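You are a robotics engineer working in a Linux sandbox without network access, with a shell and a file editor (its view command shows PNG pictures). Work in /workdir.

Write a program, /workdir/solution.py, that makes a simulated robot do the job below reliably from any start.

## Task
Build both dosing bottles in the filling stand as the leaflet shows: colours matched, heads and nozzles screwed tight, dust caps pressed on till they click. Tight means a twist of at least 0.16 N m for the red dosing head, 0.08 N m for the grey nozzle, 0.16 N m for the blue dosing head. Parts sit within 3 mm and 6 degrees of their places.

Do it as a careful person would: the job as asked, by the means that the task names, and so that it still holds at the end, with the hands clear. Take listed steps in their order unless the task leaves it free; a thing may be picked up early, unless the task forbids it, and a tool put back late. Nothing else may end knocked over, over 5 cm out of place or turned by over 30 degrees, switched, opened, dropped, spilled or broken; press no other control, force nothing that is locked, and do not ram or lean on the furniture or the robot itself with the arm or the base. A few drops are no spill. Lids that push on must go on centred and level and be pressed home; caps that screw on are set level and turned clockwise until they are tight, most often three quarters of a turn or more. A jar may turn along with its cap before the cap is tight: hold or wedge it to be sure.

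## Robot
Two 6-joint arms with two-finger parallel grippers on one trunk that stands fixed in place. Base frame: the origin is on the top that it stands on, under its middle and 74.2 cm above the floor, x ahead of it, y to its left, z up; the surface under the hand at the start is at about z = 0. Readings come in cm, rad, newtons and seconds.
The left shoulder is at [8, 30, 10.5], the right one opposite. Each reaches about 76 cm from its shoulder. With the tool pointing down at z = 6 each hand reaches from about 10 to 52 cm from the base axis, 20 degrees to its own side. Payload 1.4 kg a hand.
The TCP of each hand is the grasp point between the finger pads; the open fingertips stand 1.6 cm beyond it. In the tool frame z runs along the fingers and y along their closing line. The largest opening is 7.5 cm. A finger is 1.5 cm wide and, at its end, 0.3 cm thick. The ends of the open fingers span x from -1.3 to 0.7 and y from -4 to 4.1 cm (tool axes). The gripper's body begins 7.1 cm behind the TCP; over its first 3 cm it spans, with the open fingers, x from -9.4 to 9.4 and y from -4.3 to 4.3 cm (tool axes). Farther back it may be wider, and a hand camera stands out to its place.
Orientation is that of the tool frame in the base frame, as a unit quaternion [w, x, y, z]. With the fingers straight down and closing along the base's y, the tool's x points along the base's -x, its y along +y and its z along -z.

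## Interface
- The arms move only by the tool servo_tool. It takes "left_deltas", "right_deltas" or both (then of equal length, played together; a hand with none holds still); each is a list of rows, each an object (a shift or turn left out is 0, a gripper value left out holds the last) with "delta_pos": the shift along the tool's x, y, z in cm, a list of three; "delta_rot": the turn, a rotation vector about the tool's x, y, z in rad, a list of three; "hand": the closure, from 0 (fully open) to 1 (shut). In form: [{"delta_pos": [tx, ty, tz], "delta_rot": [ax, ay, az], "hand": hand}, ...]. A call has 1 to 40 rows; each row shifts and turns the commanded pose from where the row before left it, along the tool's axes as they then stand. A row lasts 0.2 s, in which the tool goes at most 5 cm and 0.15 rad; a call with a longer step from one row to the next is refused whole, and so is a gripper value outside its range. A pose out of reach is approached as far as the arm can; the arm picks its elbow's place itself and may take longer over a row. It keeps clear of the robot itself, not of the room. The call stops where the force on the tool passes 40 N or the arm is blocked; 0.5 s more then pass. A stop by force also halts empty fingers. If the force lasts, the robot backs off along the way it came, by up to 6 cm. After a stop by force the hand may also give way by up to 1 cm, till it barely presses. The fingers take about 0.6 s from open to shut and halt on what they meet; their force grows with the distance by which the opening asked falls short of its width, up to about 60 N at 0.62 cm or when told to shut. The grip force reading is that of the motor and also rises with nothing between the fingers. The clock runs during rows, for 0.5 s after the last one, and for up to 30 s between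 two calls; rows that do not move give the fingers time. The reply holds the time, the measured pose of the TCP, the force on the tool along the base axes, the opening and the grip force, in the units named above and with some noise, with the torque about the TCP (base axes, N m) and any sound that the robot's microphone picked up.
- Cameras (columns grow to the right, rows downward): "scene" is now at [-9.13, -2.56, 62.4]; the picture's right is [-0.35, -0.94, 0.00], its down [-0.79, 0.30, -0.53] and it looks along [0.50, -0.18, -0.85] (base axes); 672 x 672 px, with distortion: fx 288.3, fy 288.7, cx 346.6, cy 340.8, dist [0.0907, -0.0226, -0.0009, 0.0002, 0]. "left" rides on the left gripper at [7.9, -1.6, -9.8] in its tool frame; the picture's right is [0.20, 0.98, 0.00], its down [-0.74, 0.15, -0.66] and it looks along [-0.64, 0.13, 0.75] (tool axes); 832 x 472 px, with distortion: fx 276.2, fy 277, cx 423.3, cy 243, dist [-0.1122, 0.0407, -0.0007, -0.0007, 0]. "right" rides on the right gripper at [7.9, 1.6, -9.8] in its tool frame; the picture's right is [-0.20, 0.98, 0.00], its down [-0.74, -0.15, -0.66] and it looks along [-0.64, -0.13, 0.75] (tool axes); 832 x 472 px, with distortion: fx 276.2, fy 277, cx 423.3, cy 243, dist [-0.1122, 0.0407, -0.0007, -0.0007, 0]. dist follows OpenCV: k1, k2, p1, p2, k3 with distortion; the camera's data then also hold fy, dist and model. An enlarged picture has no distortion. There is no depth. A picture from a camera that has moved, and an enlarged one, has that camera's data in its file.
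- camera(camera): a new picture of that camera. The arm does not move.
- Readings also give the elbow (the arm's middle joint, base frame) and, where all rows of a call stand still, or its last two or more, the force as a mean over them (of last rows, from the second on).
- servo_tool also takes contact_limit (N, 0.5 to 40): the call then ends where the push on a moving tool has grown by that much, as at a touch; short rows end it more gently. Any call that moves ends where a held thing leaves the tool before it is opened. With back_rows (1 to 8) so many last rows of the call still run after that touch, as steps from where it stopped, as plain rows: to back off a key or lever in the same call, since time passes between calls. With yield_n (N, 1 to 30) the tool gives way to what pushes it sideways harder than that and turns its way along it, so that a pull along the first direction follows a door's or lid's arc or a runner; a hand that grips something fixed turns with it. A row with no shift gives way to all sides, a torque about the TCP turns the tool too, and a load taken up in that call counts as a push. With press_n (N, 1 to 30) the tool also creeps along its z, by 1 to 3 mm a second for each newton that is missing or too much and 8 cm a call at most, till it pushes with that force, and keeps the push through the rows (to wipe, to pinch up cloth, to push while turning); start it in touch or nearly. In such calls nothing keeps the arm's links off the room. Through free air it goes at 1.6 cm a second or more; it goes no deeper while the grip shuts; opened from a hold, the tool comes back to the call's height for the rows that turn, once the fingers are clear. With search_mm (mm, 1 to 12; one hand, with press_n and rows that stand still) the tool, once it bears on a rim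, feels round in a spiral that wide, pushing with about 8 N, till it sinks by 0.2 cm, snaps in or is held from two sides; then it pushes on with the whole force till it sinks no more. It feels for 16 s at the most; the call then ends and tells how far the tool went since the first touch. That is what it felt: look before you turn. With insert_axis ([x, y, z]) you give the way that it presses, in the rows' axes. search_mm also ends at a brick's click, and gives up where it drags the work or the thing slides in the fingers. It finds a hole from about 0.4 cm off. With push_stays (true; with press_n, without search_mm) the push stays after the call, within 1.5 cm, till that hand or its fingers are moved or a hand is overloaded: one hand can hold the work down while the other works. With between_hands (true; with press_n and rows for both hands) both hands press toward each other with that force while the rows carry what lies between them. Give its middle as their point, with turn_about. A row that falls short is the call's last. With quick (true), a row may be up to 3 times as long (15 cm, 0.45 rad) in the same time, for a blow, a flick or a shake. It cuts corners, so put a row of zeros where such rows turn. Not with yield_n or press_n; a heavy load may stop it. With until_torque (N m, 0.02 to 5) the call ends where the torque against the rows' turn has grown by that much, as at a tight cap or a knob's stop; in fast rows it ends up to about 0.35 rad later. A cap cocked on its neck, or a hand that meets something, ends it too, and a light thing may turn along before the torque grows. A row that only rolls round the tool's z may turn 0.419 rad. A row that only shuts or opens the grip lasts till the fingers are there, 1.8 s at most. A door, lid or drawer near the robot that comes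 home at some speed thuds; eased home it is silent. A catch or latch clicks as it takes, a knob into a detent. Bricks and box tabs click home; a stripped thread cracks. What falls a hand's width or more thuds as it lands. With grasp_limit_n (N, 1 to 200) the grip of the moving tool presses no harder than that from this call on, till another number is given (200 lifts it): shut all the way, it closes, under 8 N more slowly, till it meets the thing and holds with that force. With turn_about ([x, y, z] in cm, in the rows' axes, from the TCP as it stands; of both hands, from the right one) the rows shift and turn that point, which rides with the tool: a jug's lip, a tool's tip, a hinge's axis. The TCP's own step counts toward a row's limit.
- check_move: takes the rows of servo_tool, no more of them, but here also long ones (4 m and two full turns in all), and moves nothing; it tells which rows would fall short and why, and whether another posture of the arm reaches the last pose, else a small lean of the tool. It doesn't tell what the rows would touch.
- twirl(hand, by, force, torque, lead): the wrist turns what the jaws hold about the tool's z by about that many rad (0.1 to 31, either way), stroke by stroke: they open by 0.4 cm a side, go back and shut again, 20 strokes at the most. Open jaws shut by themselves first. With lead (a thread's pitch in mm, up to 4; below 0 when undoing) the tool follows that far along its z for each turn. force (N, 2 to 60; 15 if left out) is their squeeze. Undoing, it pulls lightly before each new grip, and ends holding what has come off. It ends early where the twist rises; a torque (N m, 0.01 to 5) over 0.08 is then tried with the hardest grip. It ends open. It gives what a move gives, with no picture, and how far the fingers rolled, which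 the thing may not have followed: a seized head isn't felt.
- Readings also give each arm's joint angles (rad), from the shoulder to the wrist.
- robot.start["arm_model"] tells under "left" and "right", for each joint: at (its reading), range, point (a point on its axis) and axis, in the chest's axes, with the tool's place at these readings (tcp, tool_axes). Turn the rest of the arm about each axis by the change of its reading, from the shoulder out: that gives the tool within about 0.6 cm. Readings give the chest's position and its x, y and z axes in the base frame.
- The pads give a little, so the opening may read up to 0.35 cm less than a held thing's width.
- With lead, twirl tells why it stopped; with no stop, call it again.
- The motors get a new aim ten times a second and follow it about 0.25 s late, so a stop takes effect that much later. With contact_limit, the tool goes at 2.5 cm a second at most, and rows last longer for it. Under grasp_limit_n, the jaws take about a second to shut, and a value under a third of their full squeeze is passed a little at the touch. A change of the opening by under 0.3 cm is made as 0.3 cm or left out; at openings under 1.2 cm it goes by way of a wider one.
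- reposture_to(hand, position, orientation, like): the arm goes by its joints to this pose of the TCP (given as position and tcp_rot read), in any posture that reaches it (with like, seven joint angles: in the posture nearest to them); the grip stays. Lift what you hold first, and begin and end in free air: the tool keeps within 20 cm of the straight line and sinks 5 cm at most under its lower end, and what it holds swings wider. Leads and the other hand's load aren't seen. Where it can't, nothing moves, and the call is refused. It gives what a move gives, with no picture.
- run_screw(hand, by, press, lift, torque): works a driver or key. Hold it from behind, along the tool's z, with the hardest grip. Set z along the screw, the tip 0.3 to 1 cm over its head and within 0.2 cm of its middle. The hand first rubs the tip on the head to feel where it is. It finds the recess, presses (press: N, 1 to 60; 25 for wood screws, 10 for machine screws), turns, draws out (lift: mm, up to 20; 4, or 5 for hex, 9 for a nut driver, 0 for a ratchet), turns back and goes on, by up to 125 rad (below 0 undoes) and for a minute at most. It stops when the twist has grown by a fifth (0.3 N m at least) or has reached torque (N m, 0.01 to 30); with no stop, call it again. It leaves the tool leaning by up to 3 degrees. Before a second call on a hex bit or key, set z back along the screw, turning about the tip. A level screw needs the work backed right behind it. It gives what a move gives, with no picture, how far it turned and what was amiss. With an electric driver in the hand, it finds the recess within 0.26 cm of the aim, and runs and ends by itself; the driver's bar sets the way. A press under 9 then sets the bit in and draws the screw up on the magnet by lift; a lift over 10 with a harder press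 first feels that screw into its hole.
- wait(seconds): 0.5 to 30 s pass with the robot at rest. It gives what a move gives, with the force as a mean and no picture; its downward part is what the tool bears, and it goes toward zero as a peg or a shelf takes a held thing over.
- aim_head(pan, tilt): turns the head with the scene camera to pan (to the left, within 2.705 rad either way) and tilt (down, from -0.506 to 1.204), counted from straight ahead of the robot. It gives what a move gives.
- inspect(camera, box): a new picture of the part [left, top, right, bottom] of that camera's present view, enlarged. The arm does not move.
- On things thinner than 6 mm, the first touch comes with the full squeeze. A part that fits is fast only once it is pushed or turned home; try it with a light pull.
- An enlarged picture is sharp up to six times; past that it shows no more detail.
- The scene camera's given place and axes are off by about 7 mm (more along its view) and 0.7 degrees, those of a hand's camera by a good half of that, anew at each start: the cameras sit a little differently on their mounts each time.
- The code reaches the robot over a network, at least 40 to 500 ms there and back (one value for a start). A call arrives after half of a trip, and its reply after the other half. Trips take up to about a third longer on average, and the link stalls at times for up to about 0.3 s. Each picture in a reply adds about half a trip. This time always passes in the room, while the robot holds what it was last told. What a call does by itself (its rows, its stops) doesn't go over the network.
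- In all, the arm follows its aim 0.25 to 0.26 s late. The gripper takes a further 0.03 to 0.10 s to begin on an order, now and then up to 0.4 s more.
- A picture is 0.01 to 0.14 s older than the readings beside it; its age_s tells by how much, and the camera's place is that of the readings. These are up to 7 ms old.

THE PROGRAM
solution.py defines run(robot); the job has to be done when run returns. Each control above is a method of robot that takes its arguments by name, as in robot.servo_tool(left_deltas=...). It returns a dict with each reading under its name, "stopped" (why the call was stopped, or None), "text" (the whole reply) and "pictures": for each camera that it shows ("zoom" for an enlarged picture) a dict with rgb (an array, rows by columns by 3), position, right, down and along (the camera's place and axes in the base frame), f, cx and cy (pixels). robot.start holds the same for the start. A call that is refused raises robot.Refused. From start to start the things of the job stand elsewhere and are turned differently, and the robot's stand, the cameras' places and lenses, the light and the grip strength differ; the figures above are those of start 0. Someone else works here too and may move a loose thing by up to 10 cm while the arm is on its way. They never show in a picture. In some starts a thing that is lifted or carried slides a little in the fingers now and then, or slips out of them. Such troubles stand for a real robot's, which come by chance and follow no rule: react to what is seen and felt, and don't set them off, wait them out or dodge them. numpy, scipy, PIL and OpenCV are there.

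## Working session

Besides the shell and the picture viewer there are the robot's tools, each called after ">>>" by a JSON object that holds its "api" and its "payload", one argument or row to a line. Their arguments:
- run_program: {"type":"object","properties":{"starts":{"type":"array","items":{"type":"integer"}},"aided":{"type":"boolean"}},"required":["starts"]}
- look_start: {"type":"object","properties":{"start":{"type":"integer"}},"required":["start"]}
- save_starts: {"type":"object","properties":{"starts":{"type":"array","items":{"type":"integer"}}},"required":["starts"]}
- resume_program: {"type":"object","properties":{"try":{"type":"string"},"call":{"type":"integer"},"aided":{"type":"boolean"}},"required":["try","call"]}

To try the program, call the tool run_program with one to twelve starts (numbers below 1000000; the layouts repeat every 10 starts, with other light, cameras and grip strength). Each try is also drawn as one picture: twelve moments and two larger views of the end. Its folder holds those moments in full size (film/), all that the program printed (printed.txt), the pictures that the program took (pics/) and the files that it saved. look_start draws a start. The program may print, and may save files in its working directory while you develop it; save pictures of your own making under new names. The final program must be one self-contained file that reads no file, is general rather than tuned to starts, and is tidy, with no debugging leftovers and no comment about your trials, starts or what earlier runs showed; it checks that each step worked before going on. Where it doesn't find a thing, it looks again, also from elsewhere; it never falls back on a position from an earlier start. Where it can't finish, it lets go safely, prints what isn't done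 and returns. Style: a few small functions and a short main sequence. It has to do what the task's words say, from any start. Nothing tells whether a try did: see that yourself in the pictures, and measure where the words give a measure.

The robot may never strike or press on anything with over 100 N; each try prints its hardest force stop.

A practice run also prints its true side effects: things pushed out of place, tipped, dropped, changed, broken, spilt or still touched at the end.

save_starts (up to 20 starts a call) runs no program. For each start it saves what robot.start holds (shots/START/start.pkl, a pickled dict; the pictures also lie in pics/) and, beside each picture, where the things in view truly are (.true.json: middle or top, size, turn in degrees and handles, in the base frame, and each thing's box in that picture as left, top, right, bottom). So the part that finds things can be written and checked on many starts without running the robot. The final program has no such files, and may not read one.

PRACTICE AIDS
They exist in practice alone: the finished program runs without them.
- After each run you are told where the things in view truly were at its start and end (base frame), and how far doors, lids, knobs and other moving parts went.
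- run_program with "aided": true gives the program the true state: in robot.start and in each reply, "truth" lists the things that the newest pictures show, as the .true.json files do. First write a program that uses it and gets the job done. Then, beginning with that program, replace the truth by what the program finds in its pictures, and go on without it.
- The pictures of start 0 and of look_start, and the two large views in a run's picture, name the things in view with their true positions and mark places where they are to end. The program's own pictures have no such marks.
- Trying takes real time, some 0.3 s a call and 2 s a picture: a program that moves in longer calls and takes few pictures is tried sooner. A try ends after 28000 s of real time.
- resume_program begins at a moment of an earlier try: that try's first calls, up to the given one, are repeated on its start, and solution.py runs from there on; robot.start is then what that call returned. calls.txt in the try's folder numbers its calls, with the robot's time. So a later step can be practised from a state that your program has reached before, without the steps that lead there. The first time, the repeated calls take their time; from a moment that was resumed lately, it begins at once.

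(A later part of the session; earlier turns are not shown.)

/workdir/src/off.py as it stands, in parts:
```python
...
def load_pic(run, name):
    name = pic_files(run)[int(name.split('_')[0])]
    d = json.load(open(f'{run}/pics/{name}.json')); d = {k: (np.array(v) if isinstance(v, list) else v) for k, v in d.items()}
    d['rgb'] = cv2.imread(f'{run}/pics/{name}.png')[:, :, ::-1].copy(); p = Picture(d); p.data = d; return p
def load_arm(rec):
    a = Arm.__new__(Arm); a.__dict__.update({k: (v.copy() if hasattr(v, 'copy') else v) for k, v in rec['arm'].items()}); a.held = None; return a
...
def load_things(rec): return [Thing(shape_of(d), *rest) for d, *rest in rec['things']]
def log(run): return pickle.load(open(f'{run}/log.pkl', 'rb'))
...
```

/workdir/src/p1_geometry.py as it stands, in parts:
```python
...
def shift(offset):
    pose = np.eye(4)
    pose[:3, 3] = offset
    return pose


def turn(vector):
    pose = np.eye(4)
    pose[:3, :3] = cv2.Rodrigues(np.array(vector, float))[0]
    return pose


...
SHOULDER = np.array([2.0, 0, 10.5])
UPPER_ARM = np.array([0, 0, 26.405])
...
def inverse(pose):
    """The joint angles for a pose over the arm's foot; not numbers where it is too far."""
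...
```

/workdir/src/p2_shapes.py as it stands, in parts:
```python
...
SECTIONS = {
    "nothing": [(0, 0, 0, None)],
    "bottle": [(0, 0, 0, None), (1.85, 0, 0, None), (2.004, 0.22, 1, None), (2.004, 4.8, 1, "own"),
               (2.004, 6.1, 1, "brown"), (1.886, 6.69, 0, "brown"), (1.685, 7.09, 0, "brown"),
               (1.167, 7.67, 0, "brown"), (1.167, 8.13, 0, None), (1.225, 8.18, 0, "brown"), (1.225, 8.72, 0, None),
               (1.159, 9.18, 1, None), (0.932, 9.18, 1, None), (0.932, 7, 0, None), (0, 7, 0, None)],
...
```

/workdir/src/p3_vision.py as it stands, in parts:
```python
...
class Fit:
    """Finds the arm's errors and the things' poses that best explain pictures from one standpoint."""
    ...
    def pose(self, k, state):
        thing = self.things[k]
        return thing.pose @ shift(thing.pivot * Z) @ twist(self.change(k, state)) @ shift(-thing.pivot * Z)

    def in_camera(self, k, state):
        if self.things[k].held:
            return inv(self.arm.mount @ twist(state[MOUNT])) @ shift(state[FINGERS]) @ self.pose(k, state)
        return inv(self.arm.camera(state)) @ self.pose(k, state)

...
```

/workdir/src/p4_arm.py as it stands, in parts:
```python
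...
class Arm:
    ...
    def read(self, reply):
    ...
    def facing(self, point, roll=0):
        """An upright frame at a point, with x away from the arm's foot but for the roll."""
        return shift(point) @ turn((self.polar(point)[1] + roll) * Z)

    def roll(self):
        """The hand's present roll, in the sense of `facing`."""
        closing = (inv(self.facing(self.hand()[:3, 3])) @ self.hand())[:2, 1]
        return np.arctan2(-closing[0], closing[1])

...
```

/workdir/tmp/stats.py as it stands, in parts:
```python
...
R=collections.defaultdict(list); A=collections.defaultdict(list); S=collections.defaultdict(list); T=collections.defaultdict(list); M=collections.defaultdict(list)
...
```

```bash
cd /workdir && cat src/off.py; python3 - <<'E'
exec(open('src/p1_geometry.py').read())
def pointing(lean): return turn((np.pi - lean) * Y)
for r,z,lean in ((20,18,.2),(26,16,.1),(30,14,0.1),(32,13,0),(34,13,0.1),(15,17,.12)):
    q=inverse(shift([r,0,z])@pointing(lean))
    el=(shift(SHOULDER)@turn(q[1]*Y)@shift(UPPER_ARM))[:3,3]
    print(r,z,lean,q.round(2),el.round(1))
E
```

```text
"""offline helpers: exec(open('src/off.py').read())"""
import pickle, json, glob, sys, time, os
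exec(''.join(open('/workdir/src/%s.py' % f).read() for f in ('p1_geometry', 'p2_shapes', 'p3_vision', 'p4_arm')))
np.set_printoptions(precision=3, suppress=True, linewidth=220)
sys.path.insert(0, '/workdir/tmp'); from mont import mont
@lru_cache(None)
def pic_files(run):
    calls = [int(l.split()[0]) for l in open(f'{run}/calls.txt') if l.split()[3] in ('camera', 'inspect')]
    files = sorted((os.path.basename(f)[:-4] for f in glob.glob(f'{run}/pics/*.png') if not os.path.basename(f).startswith('000')), key=lambda n: int(n.split('_')[0]))
    return dict(zip(calls, files))
def load_pic(run, name):
    name = pic_files(run)[int(name.split('_')[0])]
    d = json.load(open(f'{run}/pics/{name}.json')); d = {k: (np.array(v) if isinstance(v, list) else v) for k, v in d.items()}
    d['rgb'] = cv2.imread(f'{run}/pics/{name}.png')[:, :, ::-1].copy(); p = Picture(d); p.data = d; return p
def load_arm(rec):
    a = Arm.__new__(Arm); a.__dict__.update({k: (v.copy() if hasattr(v, 'copy') else v) for k, v in rec['arm'].items()}); a.held = None; return a
def shape_of(d): return Stand() if d[0] == 'stand' else Fingers(d[1]) if d[0] == 'fingers' else lathe(d[1], *d[2])
def load_things(rec): return [Thing(shape_of(d), *rest) for d, *rest in rec['things']]
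def log(run): return pickle.load(open(f'{run}/log.pkl', 'rb'))
def draw(pic, uvs, k=1, cols=((0, 255, 255), (255, 0, 255), (255, 255, 0), (0, 128, 255), (0, 255, 0))):
    img = cv2.resize(np.ascontiguousarray(pic.data['rgb'][:, :, ::-1]), None, fx=k, fy=k, interpolation=cv2.INTER_CUBIC); H, W = img.shape[:2]
    for i, uv in enumerate(uvs):
        for u, v in (uv + .5) * k - .5:
            if 0 <= u < W - 1 and 0 <= v < H - 1: img[int(round(v)), int(round(u))] = cols[i % len(cols)]
    return img
def refit(run, rec):
    a = load_arm(rec); pics = [load_pic(run, n) for n in rec['pics']]; return Fit(a, load_things(rec), *pics), pics
def overlay(fit, pic, k=1): return draw(pic, [fit.outline(pic, i)[0] for i in range(len(fit.things))], k)
NAMES = {'iron oxide bottle': ('bottle', 'red'), 'cobalt oxide bottle': ('bottle', 'blue'), 'pin guide': ('guide', None), 'dosing pin': ('pin', None), 'hanger collar': ('collar', None), 'red dosing head': ('head', 'red'), 'blue dosing head': ('head', 'blue'), 'grey nozzle': ('nozzle', None), 'red dust cap': ('cap', 'red'), 'blue dust cap': ('cap', 'blue')}
def all_truth(L):
    T = {}
    for r in L:
        for t in r.get('truth') or []:
            if t['name'] in NAMES: T[(*NAMES[t['name']], tuple(t['centre']))] = t
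    return T
20 18 0.2 [ 0.   -0.26  1.82  1.39 -0.   -0.  ] [-4.9  0.  36. ]
26 16 0.1 [ 0.    0.04  1.64  1.37 -0.   -0.  ] [ 3.   0.  36.9]
30 14 0.1 [ 0.    0.18  1.55  1.31 -0.   -0.  ] [ 6.8  0.  36.5]
32 13 0 [ 0.    0.36  1.38  1.4  -0.   -0.  ] [11.2  0.  35.2]
34 13 0.1 [ 0.    0.34  1.39  1.31 -0.   -0.  ] [10.8  0.  35.4]
15 17 0.12 [ 0.   -0.38  1.94  1.47 -0.   -0.  ] [-7.9  0.  35. ]
```

View /workdir/start0/pics/000_scene.png

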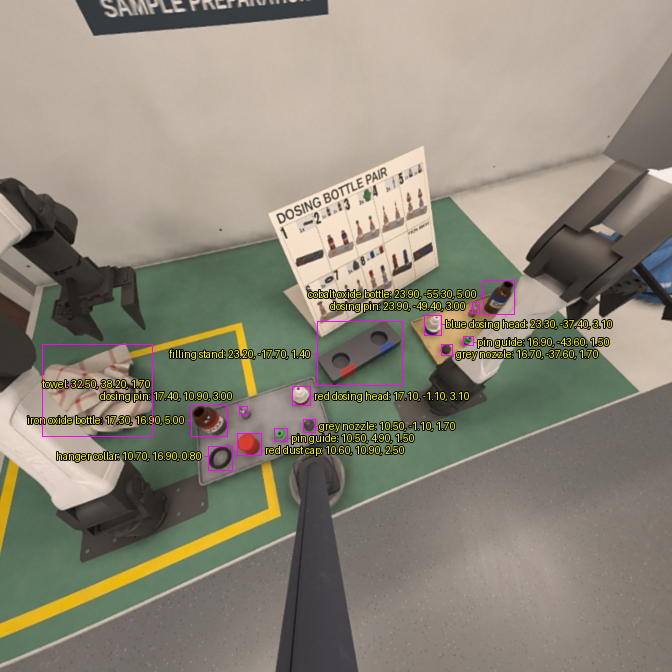

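```bash
cd /workdir && python3 tmp/stats.py runs/037_start1* | grep -v "^runs"; cat > tmp/rest2.py <<'E'
exec(open('src/off.py').read())
import collections
kinds=sys.argv[1].split(','); R=collections.defaultdict(list)
if os.path.exists('tmp/alt.py') and 'alt' in sys.argv: exec(open('tmp/alt.py').read())
for run in [a for a in sys.argv[2:] if a!='alt']:
    for r in log(run):
        if 'resting' not in r or r['things'][0][0][2][0][0] not in kinds: continue
        a=load_arm(r); th=load_things(r)[:-1]; pics=[load_pic(run,n) for n in r['pics']]
        th=load_things(r)
        for it in range(3):
            th[0].spread=(.15,.02,.15,.005,.009,0); f=Fit(a,th,*pics); th[0].pose=f.pose(0,f.state)
        foot=(inv(f.in_camera(1,f.state))@f.in_camera(0,f.state))[:3,3]-r['resting']*Z
        R[r['things'][0][0][2][0][0]].append(np.r_[inv(a.facing(th[1].place,a.roll()))[:3,:3]@th[1].pose[:3,:3]@foot,f.matches[:2]])
for k,v in R.items(): v=np.array(v); print(k,len(v),'mean',v.mean(0),'sd',v.std(0))
E
cat > tmp/alt.py <<'E'
SECTIONS['guide']=[(0.26, 0.04, 0, None), (0.861, 0.04, 1, "green"), (0.861, 0.93, 0, None), (1.215, 0.93, 1, None),
              (1.215, 1.23, 1, "green"), (0.692, 1.23, 1, "green"), (0.692, 2.09, 1, None),
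              (0.65, 2.15, 1, "green"), (0.427, 2.15, 1, None), (0.276, 1.98, 1, None)]
SECTIONS['bottle']=[(0.946 if r==0.932 else r,z,a,b) for r,z,a,b in SECTIONS['bottle']]
E
export OMP_NUM_THREADS=1; (time python3 tmp/rest2.py guide,pin runs/037_start1*) 2>&1 & python3 tmp/rest2.py guide,pin runs/037_start1* alt > tmp/alt.out; wait; echo alt; cat tmp/alt.out
```

```text
bottle 24 resting [-0.05 -0.03  0.02  1.08] sd [0.02 0.03 0.02] time 54
   seated match min 0.57 mean [-0.01 -0.05  0.07  0.35 -0.04] absmax [0.11 0.09 0.17 0.6  0.3 ]
   look match min [0.69 0.   0.58] held change absmax [0.13 0.05 0.31 0.5  0.7 ]
guide 24 resting [ 0.08 -0.02 -0.09  1.5 ] sd [0.07 0.03 0.06] time 52
   seated match min 0.85 mean [ 0.02 -0.01 -0.07  0.07  0.03] absmax [0.09 0.09 0.11 0.3  0.5 ]
   look match min [0.8  0.63 0.66] held change absmax [0.07 0.02 0.08 0.3  1.3 ]
pin 24 resting [-0.   -0.01 -0.07  1.  ] sd [0.02 0.03 0.03] time 47
   seated match min 0.49 mean [ 0.01 -0.03 -0.1  -0.15 -0.1 ] absmax [0.11 0.11 0.2  4.   2.6 ]
   look match min [0.83 0.65 0.41] held change absmax [0.07 0.05 0.11 1.4  0.7 ]
head 24 resting [ 0.06 -0.02 -0.06  1.  ] sd [0.02 0.01 0.03] time 178
   seated match min 0.66 mean [ 0.03  0.08 -0.01 -0.32  0.21] absmax [0.12 0.19 0.1  0.9  0.8 ]
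   look match min [0.72 0.57 0.31] held change absmax [0.06 0.01 0.05 0.3  0.5 ]
collar 24 resting [-0.05 -0.01  0.01  1.  ] sd [0.03 0.03 0.02] time 51
   seated match min 0.80 mean [ 0.02  0.05 -0.   -0.21  0.01] absmax [0.18 0.15 0.06 0.7  0.3 ]
   look match min [0.8  0.55 0.57] held change absmax [0.14 0.01 0.06 0.2  0.6 ]
nozzle 24 resting [-0.02 -0.01 -0.05  1.  ] sd [0.03 0.03 0.02] time 231
   seated match min 0.60 mean [-0.03  0.03  0.14 -0.5   0.37] absmax [0.16 0.12 0.29 3.1  2.6 ]
   look match min [0.69 0.3  0.24] held change absmax [0.05 0.03 0.07 0.7  0.3 ]
cap 22 resting [ 0.    0.01 -0.01  1.05] sd [0.03 0.04 0.02] time 56
   seated match min 0.88 mean [ 0.02  0.1  -0.02 -0.39  0.09] absmax [0.16 0.2  0.11 0.9  0.5 ]
   look match min [0.86 0.44 0.26] held change absmax [0.04 0.02 0.07 0.4  0.5 ]
guide 24 mean [ 0.072 -0.023 -0.088  0.883  0.804] sd [0.075 0.032 0.067 0.117 0.051]
pin 24 mean [-0.021 -0.005 -0.061  0.895  0.788] sd [0.029 0.032 0.036 0.093 0.048]

real	0m35.279s
user	0m34.684s
sys	0m0.202s
alt
guide 24 mean [ 0.069 -0.023 -0.051  0.868  0.803] sd [0.077 0.033 0.068 0.114 0.048]
pin 24 mean [-0.03  -0.005 -0.11   0.894  0.8  ] sd [0.04  0.03  0.137 0.1   0.043]
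```

```bash
cd /workdir && for r in runs/037_start1*; do echo $r; awk '/>> insert .* guide/,/RESTING/' $r/log.txt | grep -E "settle|dip|RESTING|look_at_stack" | cut -c1-200 ; done | head -150
```

```text
runs/037_start110
 225  343.2    look_at_stack held [ 0.345  0.009  3.218 -0.004  0.178  0.001] foot-axis [-0.03 -0.15 11.02] | bottle d[0.01 0.02] z0.8 t0 y-118.0; guide d[-0.09 -0.18] z11.2 t1 y-124.0
 228  345.6    look_at_stack held [ 0.343  0.011  3.215 -0.003  0.178  0.001] foot-axis [ 0.07 -0.01 10.42] | bottle d[0.01 0.03] z0.8 t0 y-118.0; guide d[0.01 0.03] z10.6 t0 y-124.0
 236  354.5    settle miss [ 0.01 -0.    0.08]
 237  355.8    dip foot [ 22.51 -11.34   9.38] tcp [ 22.47 -11.4   12.61] F [ 0.8 -0.2  0.4] Mz 0.00 open 1.29
 240  357.4 RESTING guide out/side/up [ 0.09  0.   -0.12] Fz 2.1  guide d[-0.05 -0.  ] z9.0 t0 y-124.0
 267  393.7    look_at_stack held [ 0.304  0.013  3.209 -0.006  0.182  0.002] foot-axis [ 0.08  0.14 11.14] | bottle d[0.   0.03] z0.8 t0 y-9.0; guide d[-0.09  0.13] z11.3 t1 y1.0
 270  396.3    look_at_stack held [ 0.304  0.014  3.204 -0.004  0.182  0.002] foot-axis [-0.    0.05 10.32] | bottle d[0.01 0.03] z0.8 t0 y-9.0; guide d[-0.19  0.03] z10.4 t1 y2.0
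 272  399.1    settle miss [-0.01  0.03 -0.04]
 273  400.3    dip foot [ 24.99 -22.13   9.75] tcp [ 24.86 -22.17  12.97] F [-0.7 -0.9  5.6] Mz -0.01 open 1.21
 277  402.9    look_at_stack held [ 0.312  0.012  3.199 -0.004  0.185  0.002] foot-axis [-0.12 -0.06 11.18] | bottle d[0.01 0.02] z0.8 t0 y-9.0; guide d[-0.29 -0.08] z11.3 t1 y1.0
 280  405.4    look_at_stack held [ 0.316  0.011  3.194 -0.003  0.187  0.002] foot-axis [-0.02  0.09 10.3 ] | bottle d[0.02 0.02] z0.8 t0 y-9.0; guide d[-0.18  0.12] z10.4 t0 y2.0
 283  409.1    settle miss [-0.   -0.   -0.09]
 284  410.3    dip foot [ 24.99 -22.17   9.69] tcp [ 24.86 -22.22  12.89] F [-0.8 -0.5  6.1] Mz 0.00 open 1.21
 287  412.1 RESTING guide out/side/up [ 0.34 -0.05  0.02] Fz 0.7  guide d[-0.15  0.01] z9.0 t8 y1.0
runs/037_start111
 317  518.1    look_at_stack held [ 0.198  0.011  3.152  0.003  0.165 -0.001] foot-axis [ 0.1   0.07 11.19] | bottle d[-0.04 -0.08] z0.8 t0 y-170.0; guide d[0.07 0.12] z11.2 t0 y-156.0
 320  521.0    look_at_stack held [ 0.195  0.013  3.161  0.003  0.166 -0.001] foot-axis [-0.   -0.17 10.53] | bottle d[-0.05 -0.05] z0.8 t0 y-170.0; guide d[-0.06 -0.15] z10.6 t0 y-156.0
 324  526.5    settle miss [-0.04  0.01  0.  ]
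 325  527.8    dip foot [19.26  7.34  9.68] tcp [19.14  7.52 12.84] F [-0.6  1.   1. ] Mz 0.05 open 1.28
 328  529.7 RESTING guide out/side/up [ 0.03  0.01 -0.1 ] Fz 1.4  guide d[-0.09  0.11] z9.0 t0 y-157.0
 359  578.0    look_at_stack held [ 0.343 -0.     3.21   0.006  0.186 -0.005] foot-axis [-0.03  0.23 11.17] | bottle d[-0.09 -0.03] z0.8 t0 y12.0; guide d[-0.08  0.07] z11.2 t0 y-29.0
 362  580.9    look_at_stack held [ 0.35  -0.001  3.187  0.005  0.186 -0.005] foot-axis [ 0.03  0.13 10.55] | bottle d[-0.08 -0.02] z0.8 t0 y12.0; guide d[-0.08 -0.02] z10.6 t0 y-29.0
 369  589.8    settle miss [-0.04 -0.    0.09]
 370  591.2    dip foot [14.75 -2.97  9.94] tcp [14.7  -3.13 13.14] F [ 0.  -1.4  4.6] Mz -0.02 open 1.27
 374  593.9    look_at_stack held [ 0.352  0.     3.189  0.005  0.186 -0.005] foot-axis [-0.09 -0.17 11.21] | bottle d[-0.09 -0.02] z0.8 t0 y12.0; guide d[-0.2  -0.32] z11.2 t1 y-29.0
 377  596.8    look_at_stack held [ 0.356  0.003  3.185  0.005  0.187 -0.005] foot-axis [ 0.04  0.13 10.51] | bottle d[-0.08 -0.02] z0.8 t0 y12.0; guide d[-0.08 -0.02] z10.5 t0 y-30.0
 384  605.9    settle miss [-0.03  0.    0.1 ]
 385  607.2    dip foot [14.76 -2.95  9.92] tcp [14.72 -3.1  13.12] F [-0.4 -1.3  3.9] Mz 0.04 open 1.27
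 389  609.9    look_at_stack held [ 0.357  0.002  3.183  0.004  0.188 -0.005] foot-axis [-0.05  0.03 11.19] | bottle d[-0.09 -0.02] z0.8 t0 y12.0; guide d[-0.09 -0.12] z11.2 t1 y-30.0
 392  612.9    look_at_stack held [ 0.362  0.006  3.186  0.003  0.19  -0.005] foot-axis [-0.03  0.07 10.23] | bottle d[-0.09 -0.02] z0.8 t0 y12.0; guide d[-0.09 -0.02] z10.2 t1 y-30.0
 395  617.3    settle miss [-0.01  0.01 -0.12]
 396  618.7    dip foot [14.83 -2.82  9.74] tcp [14.78 -3.   12.95] F [-0.7 -1.2 -0.1] Mz 0.00 open 1.27
 399  620.7 RESTING guide out/side/up [0.02 0.02 0.  ] Fz 3.5  guide d[-0.11 -0.09] z9.0 t0 y-30.0
runs/037_start112
 253  436.8    look_at_stack held [ 0.606 -0.012  3.077  0.005  0.319 -0.002] foot-axis [ 0.04 -0.1  11.13] | bottle d[-0.09  0.04] z0.8 t0 y-172.0; guide d[-0.19 -0.06] z11.3 t0 y-95.0
 256  439.9    look_at_stack held [ 0.602 -0.017  3.093  0.007  0.318 -0.002] foot-axis [-0.06  0.11 10.38] | bottle d[-0.08  0.03] z0.8 t0 y-172.0; guide d[-0.28  0.12] z10.5 t0 y-95.0
 261  446.9    settle miss [ 0.04 -0.01  0.04]
 262  448.3    dip foot [ 21.66 -33.68   9.48] tcp [ 21.45 -33.62  12.62] F [-0.1  0.  -0.6] Mz 0.03 open 1.28
 265  450.1 RESTING guide out/side/up [ 0.06 -0.1  -0.04] Fz 1.5  guide d[-0.24 -0.05] z9.0 t0 y-95.0
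 291  487.0    look_at_stack held [ 0.291  0.003  3.095  0.001  0.176 -0.002] foot-axis [ 0.2   0.03 11.27] | bottle d[-0.01 -0.07] z0.8 t0 y-57.0; guide d[0.18 0.14] z11.3 t0 y-56.0
 294  490.2    look_at_stack held [ 0.294 -0.002  3.092  0.001  0.176 -0.002] foot-axis [ 0.02 -0.13 10.48] | bottle d[-0.   -0.06] z0.8 t0 y-57.0; guide d[-0.   -0.07] z10.6 t0 y-57.0
 301  499.6    settle miss [ 0.01 -0.01  0.13]
 302  501.0    dip foot [ 24.25 -44.58   9.64] tcp [ 24.13 -44.5   12.75] F [-0.1 -0.7  1.1] Mz -0.01 open 1.22
 305  502.8 RESTING guide out/side/up [ 0.03 -0.   -0.11] Fz 1.3  guide d[-0.06  0.05] z9.0 t0 y-57.0
runs/037_start113
 223  388.8    look_at_stack held [ 0.306 -0.001  3.155  0.003  0.183  0.003] foot-axis [-0.12 -0.02 10.93] | bottle d[0.02 0.02] z0.8 t0 y-155.0; guide d[-0.18  0.01] z11.1 t0 y-135.0
 226  391.7    look_at_stack held [ 0.3   -0.002  3.163  0.004  0.183  0.003] foot-axis [-0.07 -0.04 10.4 ] | bottle d[0.01 0.03] z0.8 t0 y-155.0; guide d[-0.19  0.02] z10.5 t0 y-135.0
 228  395.1    settle miss [-0.04  0.01  0.06]
 229  396.5    dip foot [ 23.36 -33.31   9.78] tcp [ 23.22 -33.3   12.95] F [-1.4 -0.7  6.3] Mz 0.00 open 1.28
 233  399.4    look_at_stack held [ 0.293 -0.002  3.174  0.005  0.182  0.003] foot-axis [-0.04 -0.03 11.11] | bottle d[0.02 0.02] z0.8 t0 y-155.0; guide d[-0.18  0.02] z11.3 t1 y-135.0
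 236  402.6    look_at_stack held [ 0.296 -0.006  3.174  0.005  0.182  0.003] foot-axis [-0.1  -0.02 10.29] | bottle d[0.   0.03] z0.8 t0 y-155.0; guide d[-0.2   0.02] z10.4 t1 y-135.0
 238  406.1    settle miss [ 0.02 -0.03 -0.08]
 239  407.5    dip foot [ 23.49 -33.36   9.57] tcp [ 23.35 -33.34  12.75] F [ 0.9  0.2 -0.1] Mz -0.07 open 1.28
 242  409.3 RESTING guide out/side/up [ 0.07 -0.04 -0.12] Fz 1.3  guide d[-0.05 -0.02] z9.0 t0 y-135.0
 268  452.4    look_at_stack held [-0.055  0.009  3.203  0.002 -0.001 -0.001] foot-axis [ 0.03 -0.18 11.14] | bottle d[0.03 0.  ] z0.8 t0 y-88.0; guide d[-0.07 -0.1 ] z11.2 t0 y13.0
 271  455.6    look_at_stack held [-0.053  0.007  3.205  0.002 -0.    -0.001] foot-axis [ 0.08 -0.01 10.35] | bottle d[0.06 0.  ] z0.8 t0 y-88.0; guide d[0.06 0.1 ] z10.4 t0 y13.0
 275  461.5    settle miss [ 0.02 -0.03 -0.  ]
 276  462.8    dip foot [ 17.77 -42.84   9.48] tcp [ 17.86 -42.93  12.68] F [-0.1  0.7 -0.6] Mz 0.01 open 1.24
 279  464.7 RESTING guide out/side/up [ 0.05 -0.04 -0.11] Fz 4.2  guide d[-0.15  0.02] z9.0 t0 y13.0
runs/037_start114
 218  395.5    look_at_stack held [ 0.288 -0.004  3.139  0.002  0.172 -0.002] foot-axis [ 0.21 -0.03 11.17] | bottle d[ 0.04 -0.06] z0.8 t0 y173.0; guide d[ 0.14 -0.06] z11.2 t0 y-147.0
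 221  398.7    look_at_stack held [ 0.289 -0.003  3.143  0.004  0.172 -0.002] foot-axis [ 0.03 -0.12 10.34] | bottle d[-0.01 -0.09] z0.8 t0 y173.0; guide d[-0.11 -0.18] z10.5 t0 y-147.0
 224  403.7    settle miss [0.04 0.   0.01]
 225  405.1    dip foot [ 21.06 -32.28   9.72] tcp [ 21.06 -32.31  12.87] F [-0.6  0.2  7.6] Mz -0.01 open 1.27
 228  407.2 RESTING guide out/side/up [ 0.18 -0.07 -0.11] Fz 1.9  guide d[-0.06 -0.07] z9.0 t2 y-147.0
 253  444.3    look_at_stack held [ 0.277  0.003  3.297  0.001  0.18  -0.007] foot-axis [ 0.05 -0.17 11.1 ] | bottle d[-0.01 -0.09] z0.8 t0 y-25.0; guide d[ 0.09 -0.09] z11.2 t0 y-66.0
 256  447.6    look_at_stack held [ 0.276  0.002  3.3   -0.     0.18  -0.007] foot-axis [-0.02 -0.07 10.36] | bottle d[-0.02 -0.07] z0.8 t0 y-25.0; guide d[-0.02  0.03] z10.4 t0 y-66.0
 257  450.2    settle miss [ 0.   -0.01  0.02]
 258  451.6    dip foot [ 18.77 -43.2    9.41] tcp [ 18.7  -43.11  12.72] F [-0.5  0.7 -0.6] Mz -0.02 open 1.22
 261  453.4 RESTING guide out/side/up [ 0.07  0.02 -0.11] Fz 2.7  guide d[-0.04  0.07] z9.0 t0 y-66.0
runs/037_start115
 229  348.9    look_at_stack held [ 0.293  0.009  3.118 -0.002  0.177 -0.001] foot-axis [ 0.1  -0.15 11.06] | bottle d[-0.03  0.02] z0.8 t0 y-145.0; guide d[-0.03 -0.08] z11.2 t0 y-150.0
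 232  351.2    look_at_stack held [ 0.286  0.013  3.13  -0.003  0.176 -0.001] foot-axis [-0.05 -0.04 10.36] | bottle d[-0.03  0.02] z0.8 t0 y-145.0; guide d[-0.23  0.02] z10.5 t0 y-150.0
 235  354.7    settle miss [-0.03  0.04  0.02]
 236  355.9    dip foot [ 24.89 -23.97   9.73] tcp [ 24.76 -24.03  12.87] F [-0.6 -0.4  4.7] Mz -0.05 open 1.27
 239  357.6 RESTING guide out/side/up [ 0.16 -0.03  0.16] Fz 1.4  guide d[-0.09  0.04] z9.2 t3 y-148.0
 264  388.9    look_at_stack held [ 0.293  0.003  3.24  -0.     0.177 -0.001] foot-axis [-0.11  0.03 11.22] | bottle d[0.03 0.03] z0.8 t0 y-49.0; guide d[-0.17  0.13] z11.3 t0 y-48.0
 267  391.3    look_at_stack held [ 0.292  0.003  3.245 -0.001  0.178 -0.001] foot-axis [ 0.07 -0.13 10.27] | bottle d[ 0.02 -0.01] z0.8 t0 y-49.0; guide d[ 0.02 -0.11] z10.4 t0 y-49.0
 270  394.9    settle miss [ 0.02  0.03 -0.05]
 271  396.1    dip foot [ 24.2  -35.16   9.78] tcp [ 24.06 -35.11  13.04] F [-0.3  1.1  5.5] Mz 0.02 open 1.23
 275  398.5    look_at_stack held [ 0.296  0.006  3.229 -0.001  0.178 -0.001] foot-axis [-0.26  0.01 11.17] | bottle d[ 0.02 -0.01] z0.8 t0 y-49.0; guide d[-0.38  0.08] z11.3 t1 y-48.0
 278  400.9    look_at_stack held [ 0.296  0.006  3.238 -0.     0.179 -0.001] foot-axis [ 0.04 -0.05 10.33] | bottle d[ 0.02 -0.02] z0.8 t0 y-49.0; guide d[-0.08 -0.02] z10.4 t1 y-48.0
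 279  402.5    settle miss [ 0.01 -0.01 -0.02]
 280  403.7    dip foot [ 24.23 -35.19   9.48] tcp [ 24.13 -35.16  12.73] F [ 0.9  0.1 -0.7] Mz -0.01 open 1.23
 283  405.3 RESTING guide out/side/up [ 0.08 -0.03 -0.12] Fz 1.9  guide d[-0.01 -0.04] z9.0 t0 y-48.0
runs/037_start116
 222  355.4    look_at_stack held [ 0.328  0.01   3.17   0.     0.183 -0.003] foot-axis [-0.   -0.06 11.07] | bottle d[ 0.08 -0.1 ] z0.8 t0 y-140.0; guide d[-0.12 -0.21] z11.2 t1 y-146.0
 225  358.1    look_at_stack held [ 0.331  0.013  3.161 -0.001  0.183 -0.003] foot-axis [-0.03 -0.13 10.37] | bottle d[ 0.1  -0.08] z0.8 t0 y-140.0; guide d[-0.1  -0.19] z10.5 t1 y-145.0
 231  365.1    settle miss [0.01 0.05 0.03]
 232  366.4    dip foot [ 22.62 -23.22   9.47] tcp [ 22.57 -23.29  12.65] F [-0.6 -0.4  0.5] Mz 0.03 open 1.26
 235  368.0 RESTING guide out/side/up [ 0.06 -0.04 -0.1 ] Fz 2.2  guide d[-0.09 -0.07] z9.0 t0 y-145.0
 260  401.8    look_at_stack held [ 0.37   0.008  3.233 -0.003  0.183  0.004] foot-axis [-0.11 -0.13 11.09] | bottle d[-0.04 -0.07] z0.8 t0 y-50.0; guide d[-0.34 -0.08] z11.2 t0 y-36.0
 263  404.6    look_at_stack held [ 0.375  0.015  3.213 -0.005  0.184  0.004] foot-axis [ 0.02 -0.   10.3 ] | bottle d[-0.03 -0.07] z0.8 t0 y-50.0; guide d[-0.13  0.02] z10.4 t1 y-36.0
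 264  406.5    settle miss [-0.04 -0.02 -0.04]
 265  407.8    dip foot [ 22.96 -34.44   9.8 ] tcp [ 22.87 -34.44  13.03] F [-1.3  0.9  6.3] Mz -0.02 open 1.20
 269  410.3    look_at_stack held [ 0.389  0.01   3.204 -0.005  0.189  0.004] foot-axis [-0.12 -0.01 11.25] | bottle d[-0.04 -0.04] z0.8 t0 y-50.0; guide d[-0.34  0.04] z11.4 t1 y-36.0
 272  413.0    look_at_stack held [ 0.395  0.011  3.21  -0.005  0.191  0.004] foot-axis [-0.   -0.03 10.38] | bottle d[-0.03 -0.07] z0.8 t0 y-50.0; guide d[-0.23 -0.08] z10.5 t0 y-36.0
 274  416.0    settle miss [ 0.   -0.03  0.04]
 275  417.3    dip foot [ 23.04 -34.49   9.77] tcp [ 22.95 -34.47  13.01] F [-0.6  0.1  6.3] Mz 0.01 open 1.20
 279  420.0    look_at_stack held [ 0.466  0.003  3.186 -0.003  0.235  0.004] foot-axis [-0.23  0.11 11.21] | bottle d[-0.04 -0.07] z0.8 t0 y-50.0; guide d[-0.45  0.11] z11.3 t3 y-35.0
 282  422.6    look_at_stack held [ 0.468  0.005  3.187 -0.003  0.236  0.004] foot-axis [ 0.03 -0.04 10.35] | bottle d[-0.03 -0.06] z0.8 t0 y-50.0; guide d[-0.13 -0.07] z10.5 t0 y-36.0
 284  425.6    settle miss [ 0.   -0.02  0.02]
 285  426.9    dip foot [ 23.11 -34.45   9.6 ] tcp [ 22.98 -34.42  12.82] F [ 0.2 -0.2  0.7] Mz 0.00 open 1.20
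 288  428.5 RESTING guide out/side/up [ 0.12 -0.05 -0.13] Fz 1.9  guide d[-0.1  -0.04] z9.0 t0 y-36.0
runs/037_start117
 225  373.9    look_at_stack held [ 0.213  0.005  3.173 -0.001  0.174  0.001] foot-axis [ 0.09 -0.07 11.09] | bottle d[0.08 0.03] z0.8 t0 y-172.0; guide d[-0.02  0.02] z11.2 t0 y-155.0
 228  376.8    look_at_stack held [0.218 0.005 3.159 0.001 0.175 0.001] foot-axis [-0.05  0.02 10.36] | bottle d[0.08 0.03] z0.8 t0 y-172.0; guide d[-0.13  0.12] z10.5 t1 y-153.0
 232  382.2    settle miss [ 0.04 -0.02  0.01]
 233  383.6    dip foot [ 21.18 -32.24   9.45] tcp [ 21.06 -32.22  12.61] F [ 0.3 -1.1 -0.3] Mz 0.01 open 1.28
 236  385.3 RESTING guide out/side/up [ 0.07  0.02 -0.13] Fz 1.0  guide d[-0.11  0.13] z9.0 t0 y-154.0
 261  418.1    look_at_stack held [0.319 0.003 3.252 0.001 0.177 0.001] foot-axis [ 0.02  0.08 11.19] | bottle d[-0.06 -0.01] z0.8 t0 y-62.0; guide d[-0.06  0.19] z11.2 t0 y-63.0
 264  420.9    look_at_stack held [ 0.316  0.004  3.257 -0.     0.176  0.001] foot-axis [-0.04 -0.18 10.35] | bottle d[-0.07  0.01] z0.8 t0 y-62.0; guide d[-0.17 -0.09] z10.4 t0 y-62.0
 269  427.4    settle miss [-0.03 -0.02  0.03]
 270  428.7    dip foot [ 21.86 -43.35   9.56] tcp [ 21.73 -43.28  12.82] F [ 0.1 -0.6 -0.6] Mz 0.01 open 1.22
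 273  430.4 RESTING guide out/side/up [ 0.02  0.02 -0.1 ] Fz 2.3  guide d[-0.1   0.16] z9.0 t0 y-62.0
runs/037_start118
 220  331.7    look_at_stack held [ 0.292 -0.001  3.145  0.003  0.177 -0.007] foot-axis [-0.06 -0.34 11.14] | bottle d[-0.01 -0.01] z0.8 t0 y174.0; guide d[-0.21 -0.31] z11.2 t1 y-140.0
 223  333.9    look_at_stack held [ 0.299 -0.007  3.134  0.004  0.178 -0.007] foot-axis [-0.07  0.03 10.29] | bottle d[-0.01 -0.01] z0.8 t0 y174.0; guide d[-0.21  0.09] z10.4 t0 y-140.0
 225  336.3    settle miss [ 0.    0.01 -0.03]
 226  337.5    dip foot [ 19.39 -31.02   9.55] tcp [ 19.34 -31.01  12.7 ] F [-0.1 -0.5  0.7] Mz 0.01 open 1.29
 229  339.1 RESTING guide out/side/up [ 0.04  0.   -0.11] Fz 3.4  guide d[-0.11  0.05] z9.0 t0 y-140.0
 254  369.2    look_at_stack held [ 0.189  0.008  3.244 -0.003  0.181 -0.002] foot-axis [ 0.03 -0.   11.27] | bottle d[ 0.07 -0.1 ] z0.8 t0 y-56.0; guide d[-0.02  0.1 ] z11.3 t1 y-52.0
 257  371.5    look_at_stack held [ 0.195  0.013  3.246 -0.004  0.184 -0.002] foot-axis [ 0.01 -0.15 10.4 ] | bottle d[ 0.07 -0.1 ] z0.8 t0 y-56.0; guide d[-0.03 -0.1 ] z10.4 t0 y-52.0
 260  374.9    settle miss [ 0.01 -0.05  0.06]
 261  376.0    dip foot [ 20.23 -42.11   9.49] tcp [ 20.08 -41.97  12.74] F [-0.2 -0.9 -0.9] Mz 0.05 open 1.26
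 264  377.6 RESTING guide out/side/up [ 0.04 -0.02 -0.07] Fz 3.1  guide d[-0.08  0.05] z9.0 t0 y-52.0
runs/037_start119
 218  336.9    look_at_stack held [ 0.338  0.016  3.225 -0.004  0.178  0.003] foot-axis [ 0.06  0.04 10.97] | bottle d[-0.1   0.04] z0.8 t0 y-158.0; guide d[-0.09  0.14] z11.1 t1 y-164.0
 221  339.3    look_at_stack held [ 0.332  0.016  3.233 -0.005  0.176  0.003] foot-axis [ 0.05 -0.02 10.37] | bottle d[-0.09  0.04] z0.8 t0 y-158.0; guide d[-0.09  0.04] z10.5 t0 y-164.0
 224  342.8    settle miss [0.01 0.   0.05]
 225  344.0    dip foot [ 27.72 -32.23   9.76] tcp [ 27.59 -32.19  13.01] F [-0.9  0.1  7.1] Mz 0.00 open 1.22
 229  346.5    look_at_stack held [ 0.335  0.015  3.221 -0.006  0.178  0.003] foot-axis [-0.14  0.04 11.04] | bottle d[-0.09  0.05] z0.8 t0 y-158.0; guide d[-0.29  0.07] z11.2 t1 y-164.0
 232  348.9    look_at_stack held [ 0.337  0.017  3.227 -0.007  0.179  0.003] foot-axis [-0.09  0.07 10.21] | bottle d[-0.1   0.05] z0.8 t0 y-158.0; guide d[-0.28  0.17] z10.3 t1 y-164.0
 234  351.4    settle miss [ 0.02  0.03 -0.14]
 235  352.6    dip foot [ 27.73 -32.2    9.76] tcp [ 27.58 -32.17  13.01] F [-1.2  0.   6. ] Mz 0.02 open 1.22
 239  355.2    look_at_stack held [ 0.334  0.018  3.232 -0.008  0.179  0.003] foot-axis [-0.13  0.01 11.16] | bottle d[-0.1   0.05] z0.8 t0 y-158.0; guide d[-0.3   0.07] z11.3 t1 y-163.0
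 242  357.5    look_at_stack held [ 0.336  0.017  3.224 -0.008  0.18   0.003] foot-axis [ 0.02  0.05 10.36] | bottle d[-0.09  0.05] z0.8 t0 y-158.0; guide d[-0.18  0.16] z10.5 t0 y-164.0
 244  360.1    settle miss [-0.05  0.01 -0.  ]
 245  361.3    dip foot [ 27.78 -32.24   9.45] tcp [ 27.7  -32.21  12.69] F [-0.6 -0.5  1.1] Mz 0.00 open 1.22
 248  362.9 RESTING guide out/side/up [ 0.08 -0.07 -0.13] Fz 2.4  guide d[-0.16 -0.03] z9.0 t0 y-164.0
 276  396.1    look_at_stack held [ 0.25   0.002  3.24  -0.001  0.178  0.001] foot-axis [-0.   -0.01 11.19] | bottle d[-0.06 -0.02] z0.8 t0 y-65.0; guide d[-0.05  0.08] z11.3 t0 y-64.0
 279  398.5    look_at_stack held [ 0.245  0.006  3.254 -0.002  0.178  0.001] foot-axis [ 0.1  -0.12 10.45] | bottle d[-0.06 -0.03] z0.8 t0 y-65.0; guide d[ 0.04 -0.04] z10.6 t0 y-64.0
 281  401.1    settle miss [0.01 0.   0.13]
 282  402.3    dip foot [ 21.84 -41.74   9.8 ] tcp [ 21.71 -41.6   13.06] F [-0.9  1.1  6.4] Mz 0.02 open 1.22
 286  404.7    look_at_stack held [ 0.255  0.004  3.255 -0.002  0.184  0.001] foot-axis [-0.09  0.1  11.07] | bottle d[-0.06 -0.  ] z0.8 t0 y-65.0; guide d[-0.24  0.22] z11.2 t1 y-64.0
 289  407.1    look_at_stack held [ 0.264  0.007  3.247 -0.002  0.188  0.001] foot-axis [-0.    0.02 10.28] | bottle d[-0.06 -0.02] z0.8 t0 y-65.0; guide d[-0.15  0.09] z10.4 t1 y-63.0
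 291  409.6    settle miss [-0.    0.04 -0.07]
 292  410.9    dip foot [ 21.83 -41.71   9.55] tcp [ 21.7  -41.57  12.8 ] F [-0.6  0.6  0.4] Mz 0.03 open 1.22
 295  412.5 RESTING guide out/side/up [ 0.04  0.   -0.1 ] Fz 2.6  guide d[-0.14  0.07] z9.0 t0 y-63.0
```

```bash
cd /workdir && cat > tmp/alt.py <<'E'
for k,s in (('guide',.991),('head',.995)): SECTIONS[k]=[(round(r*s,3),round(z*s,2),a,b) for r,z,a,b in SECTIONS[k]]; print(SECTIONS[k])
E
export OMP_NUM_THREADS=1; python3 tmp/rest2.py guide,pin runs/037_start1* alt & python3 tmp/rest2.py head,collar,nozzle,cap runs/037_start1* alt > tmp/alt.out; wait; echo alt; cat tmp/alt.out
```

```text
[(0.258, 0.03, 0, None), (0.831, 0.03, 1, 'green'), (0.831, 0.96, 0, None), (1.204, 0.96, 1, None), (1.204, 1.26, 1, 'green'), (0.686, 1.26, 1, 'green'), (0.686, 2.11, 1, None), (0.641, 2.17, 1, 'green'), (0.42, 2.17, 1, None), (0.273, 2.01, 1, None)]
[(1.294, 0.0, 0, None), (1.592, 0.0, 0, None), (1.771, 0.2, 1, 'own'), (1.771, 1.8, 1, None), (1.632, 2.02, 0, 'white'), (1.393, 2.02, 0, None), (1.393, 2.87, 1, None), (1.244, 2.87, 0, 'white'), (1.244, 3.87, 1, 'white'), (0.741, 3.87, 0, 'white'), (0.741, 5.24, 1, None), (0.647, 5.36, 1, None), (0.333, 5.36, 1, None), (0.333, 3.68, 0, None), (1.294, 1.59, 0, None)]
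guide 24 mean [-0.022 -0.01   0.021  0.883  0.807] sd [0.074 0.03  0.065 0.115 0.05 ]
pin 24 mean [-0.007 -0.01  -0.118  0.894  0.707] sd [0.04  0.031 0.132 0.099 0.044]
alt
[(0.258, 0.03, 0, None), (0.831, 0.03, 1, 'green'), (0.831, 0.96, 0, None), (1.204, 0.96, 1, None), (1.204, 1.26, 1, 'green'), (0.686, 1.26, 1, 'green'), (0.686, 2.11, 1, None), (0.641, 2.17, 1, 'green'), (0.42, 2.17, 1, None), (0.273, 2.01, 1, None)]
[(1.294, 0.0, 0, None), (1.592, 0.0, 0, None), (1.771, 0.2, 1, 'own'), (1.771, 1.8, 1, None), (1.632, 2.02, 0, 'white'), (1.393, 2.02, 0, None), (1.393, 2.87, 1, None), (1.244, 2.87, 0, 'white'), (1.244, 3.87, 1, 'white'), (0.741, 3.87, 0, 'white'), (0.741, 5.24, 1, None), (0.647, 5.36, 1, None), (0.333, 5.36, 1, None), (0.333, 3.68, 0, None), (1.294, 1.59, 0, None)]
head 24 mean [ 0.007 -0.008 -0.004  0.813  0.675] sd [0.022 0.014 0.031 0.017 0.059]
collar 24 mean [-0.016 -0.012 -0.037  0.96   0.791] sd [0.038 0.029 0.021 0.035 0.039]
nozzle 24 mean [-0.026 -0.012 -0.041  0.761  0.573] sd [0.019 0.022 0.02  0.048 0.093]
cap 22 mean [ 0.002  0.005 -0.009  0.964  0.75 ] sd [0.025 0.034 0.02  0.017 0.039]
```

```bash
cd /workdir && sed -i 's/^for k,v in R.items(): v=np.array(v); print(\(.*\))$/for k,v in R.items(): v=np.array(v); print(\1); print(v.round(2)) if os.environ.get("V") else 0/' tmp/rest2.py && export OMP_NUM_THREADS=1; V=1 python3 tmp/rest2.py pin runs/037_start1* alt > tmp/alt.out & V=1 python3 tmp/rest2.py pin runs/037_start1* > tmp/b.out; wait; paste <(tail -24 tmp/alt.out) <(tail -24 tmp/b.out)
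```

```text
[[ 0.04  0.03 -0.11  0.9   0.74]	[[-0.02  0.04 -0.06  0.89  0.82]
 [-0.01 -0.02 -0.08  0.93  0.74]	 [-0.02 -0.01 -0.06  0.93  0.83]
 [ 0.01 -0.02 -0.06  0.93  0.74]	 [-0.01 -0.02 -0.03  0.93  0.76]
 [-0.17  0.02 -0.74  0.43  0.58]	 [ 0.05  0.02 -0.09  0.46  0.78]
 [-0.01 -0.02 -0.11  0.94  0.65]	 [-0.03 -0.01 -0.08  0.94  0.74]
 [-0.02  0.01 -0.1   0.93  0.68]	 [-0.04  0.02 -0.07  0.93  0.71]
 [ 0.01 -0.02 -0.11  0.92  0.72]	 [-0.   -0.02 -0.09  0.92  0.81]
 [-0.04 -0.   -0.07  0.91  0.74]	 [-0.05  0.   -0.05  0.91  0.77]
 [ 0.03 -0.07 -0.14  0.91  0.7 ]	 [ 0.   -0.06 -0.11  0.91  0.8 ]
 [-0.01  0.05 -0.08  0.95  0.74]	 [-0.02  0.05 -0.05  0.95  0.85]
 [ 0.03  0.01 -0.11  0.92  0.7 ]	 [-0.    0.02 -0.07  0.92  0.79]
 [ 0.01 -0.05 -0.12  0.9   0.69]	 [-0.01 -0.04 -0.09  0.9   0.75]
 [ 0.01 -0.04 -0.06  0.92  0.69]	 [-0.01 -0.03 -0.03  0.92  0.74]
 [-0.03 -0.   -0.08  0.91  0.74]	 [-0.05  0.   -0.05  0.91  0.84]
 [ 0.02  0.02 -0.1   0.92  0.78]	 [-0.02  0.01 -0.06  0.92  0.89]
 [-0.04  0.05 -0.02  0.86  0.71]	 [-0.11  0.06  0.05  0.84  0.76]
 [ 0.02  0.02 -0.12  0.91  0.74]	 [-0.    0.02 -0.1   0.91  0.86]
 [ 0.   -0.01 -0.08  0.95  0.67]	 [-0.04  0.   -0.03  0.95  0.72]
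 [ 0.   -0.05 -0.13  0.89  0.7 ]	 [-0.01 -0.05 -0.1   0.89  0.81]
 [ 0.01 -0.   -0.09  0.9   0.74]	 [-0.01  0.   -0.06  0.9   0.81]
 [ 0.   -0.04 -0.1   0.88  0.73]	 [-0.01 -0.04 -0.08  0.88  0.8 ]
 [ 0.01 -0.04 -0.11  0.94  0.73]	 [-0.   -0.04 -0.09  0.94  0.82]
 [-0.02 -0.04 -0.08  0.92  0.62]	 [-0.02 -0.04 -0.07  0.92  0.76]
 [-0.03 -0.01 -0.04  0.89  0.69]]	 [-0.06  0.    0.01  0.89  0.71]]
```

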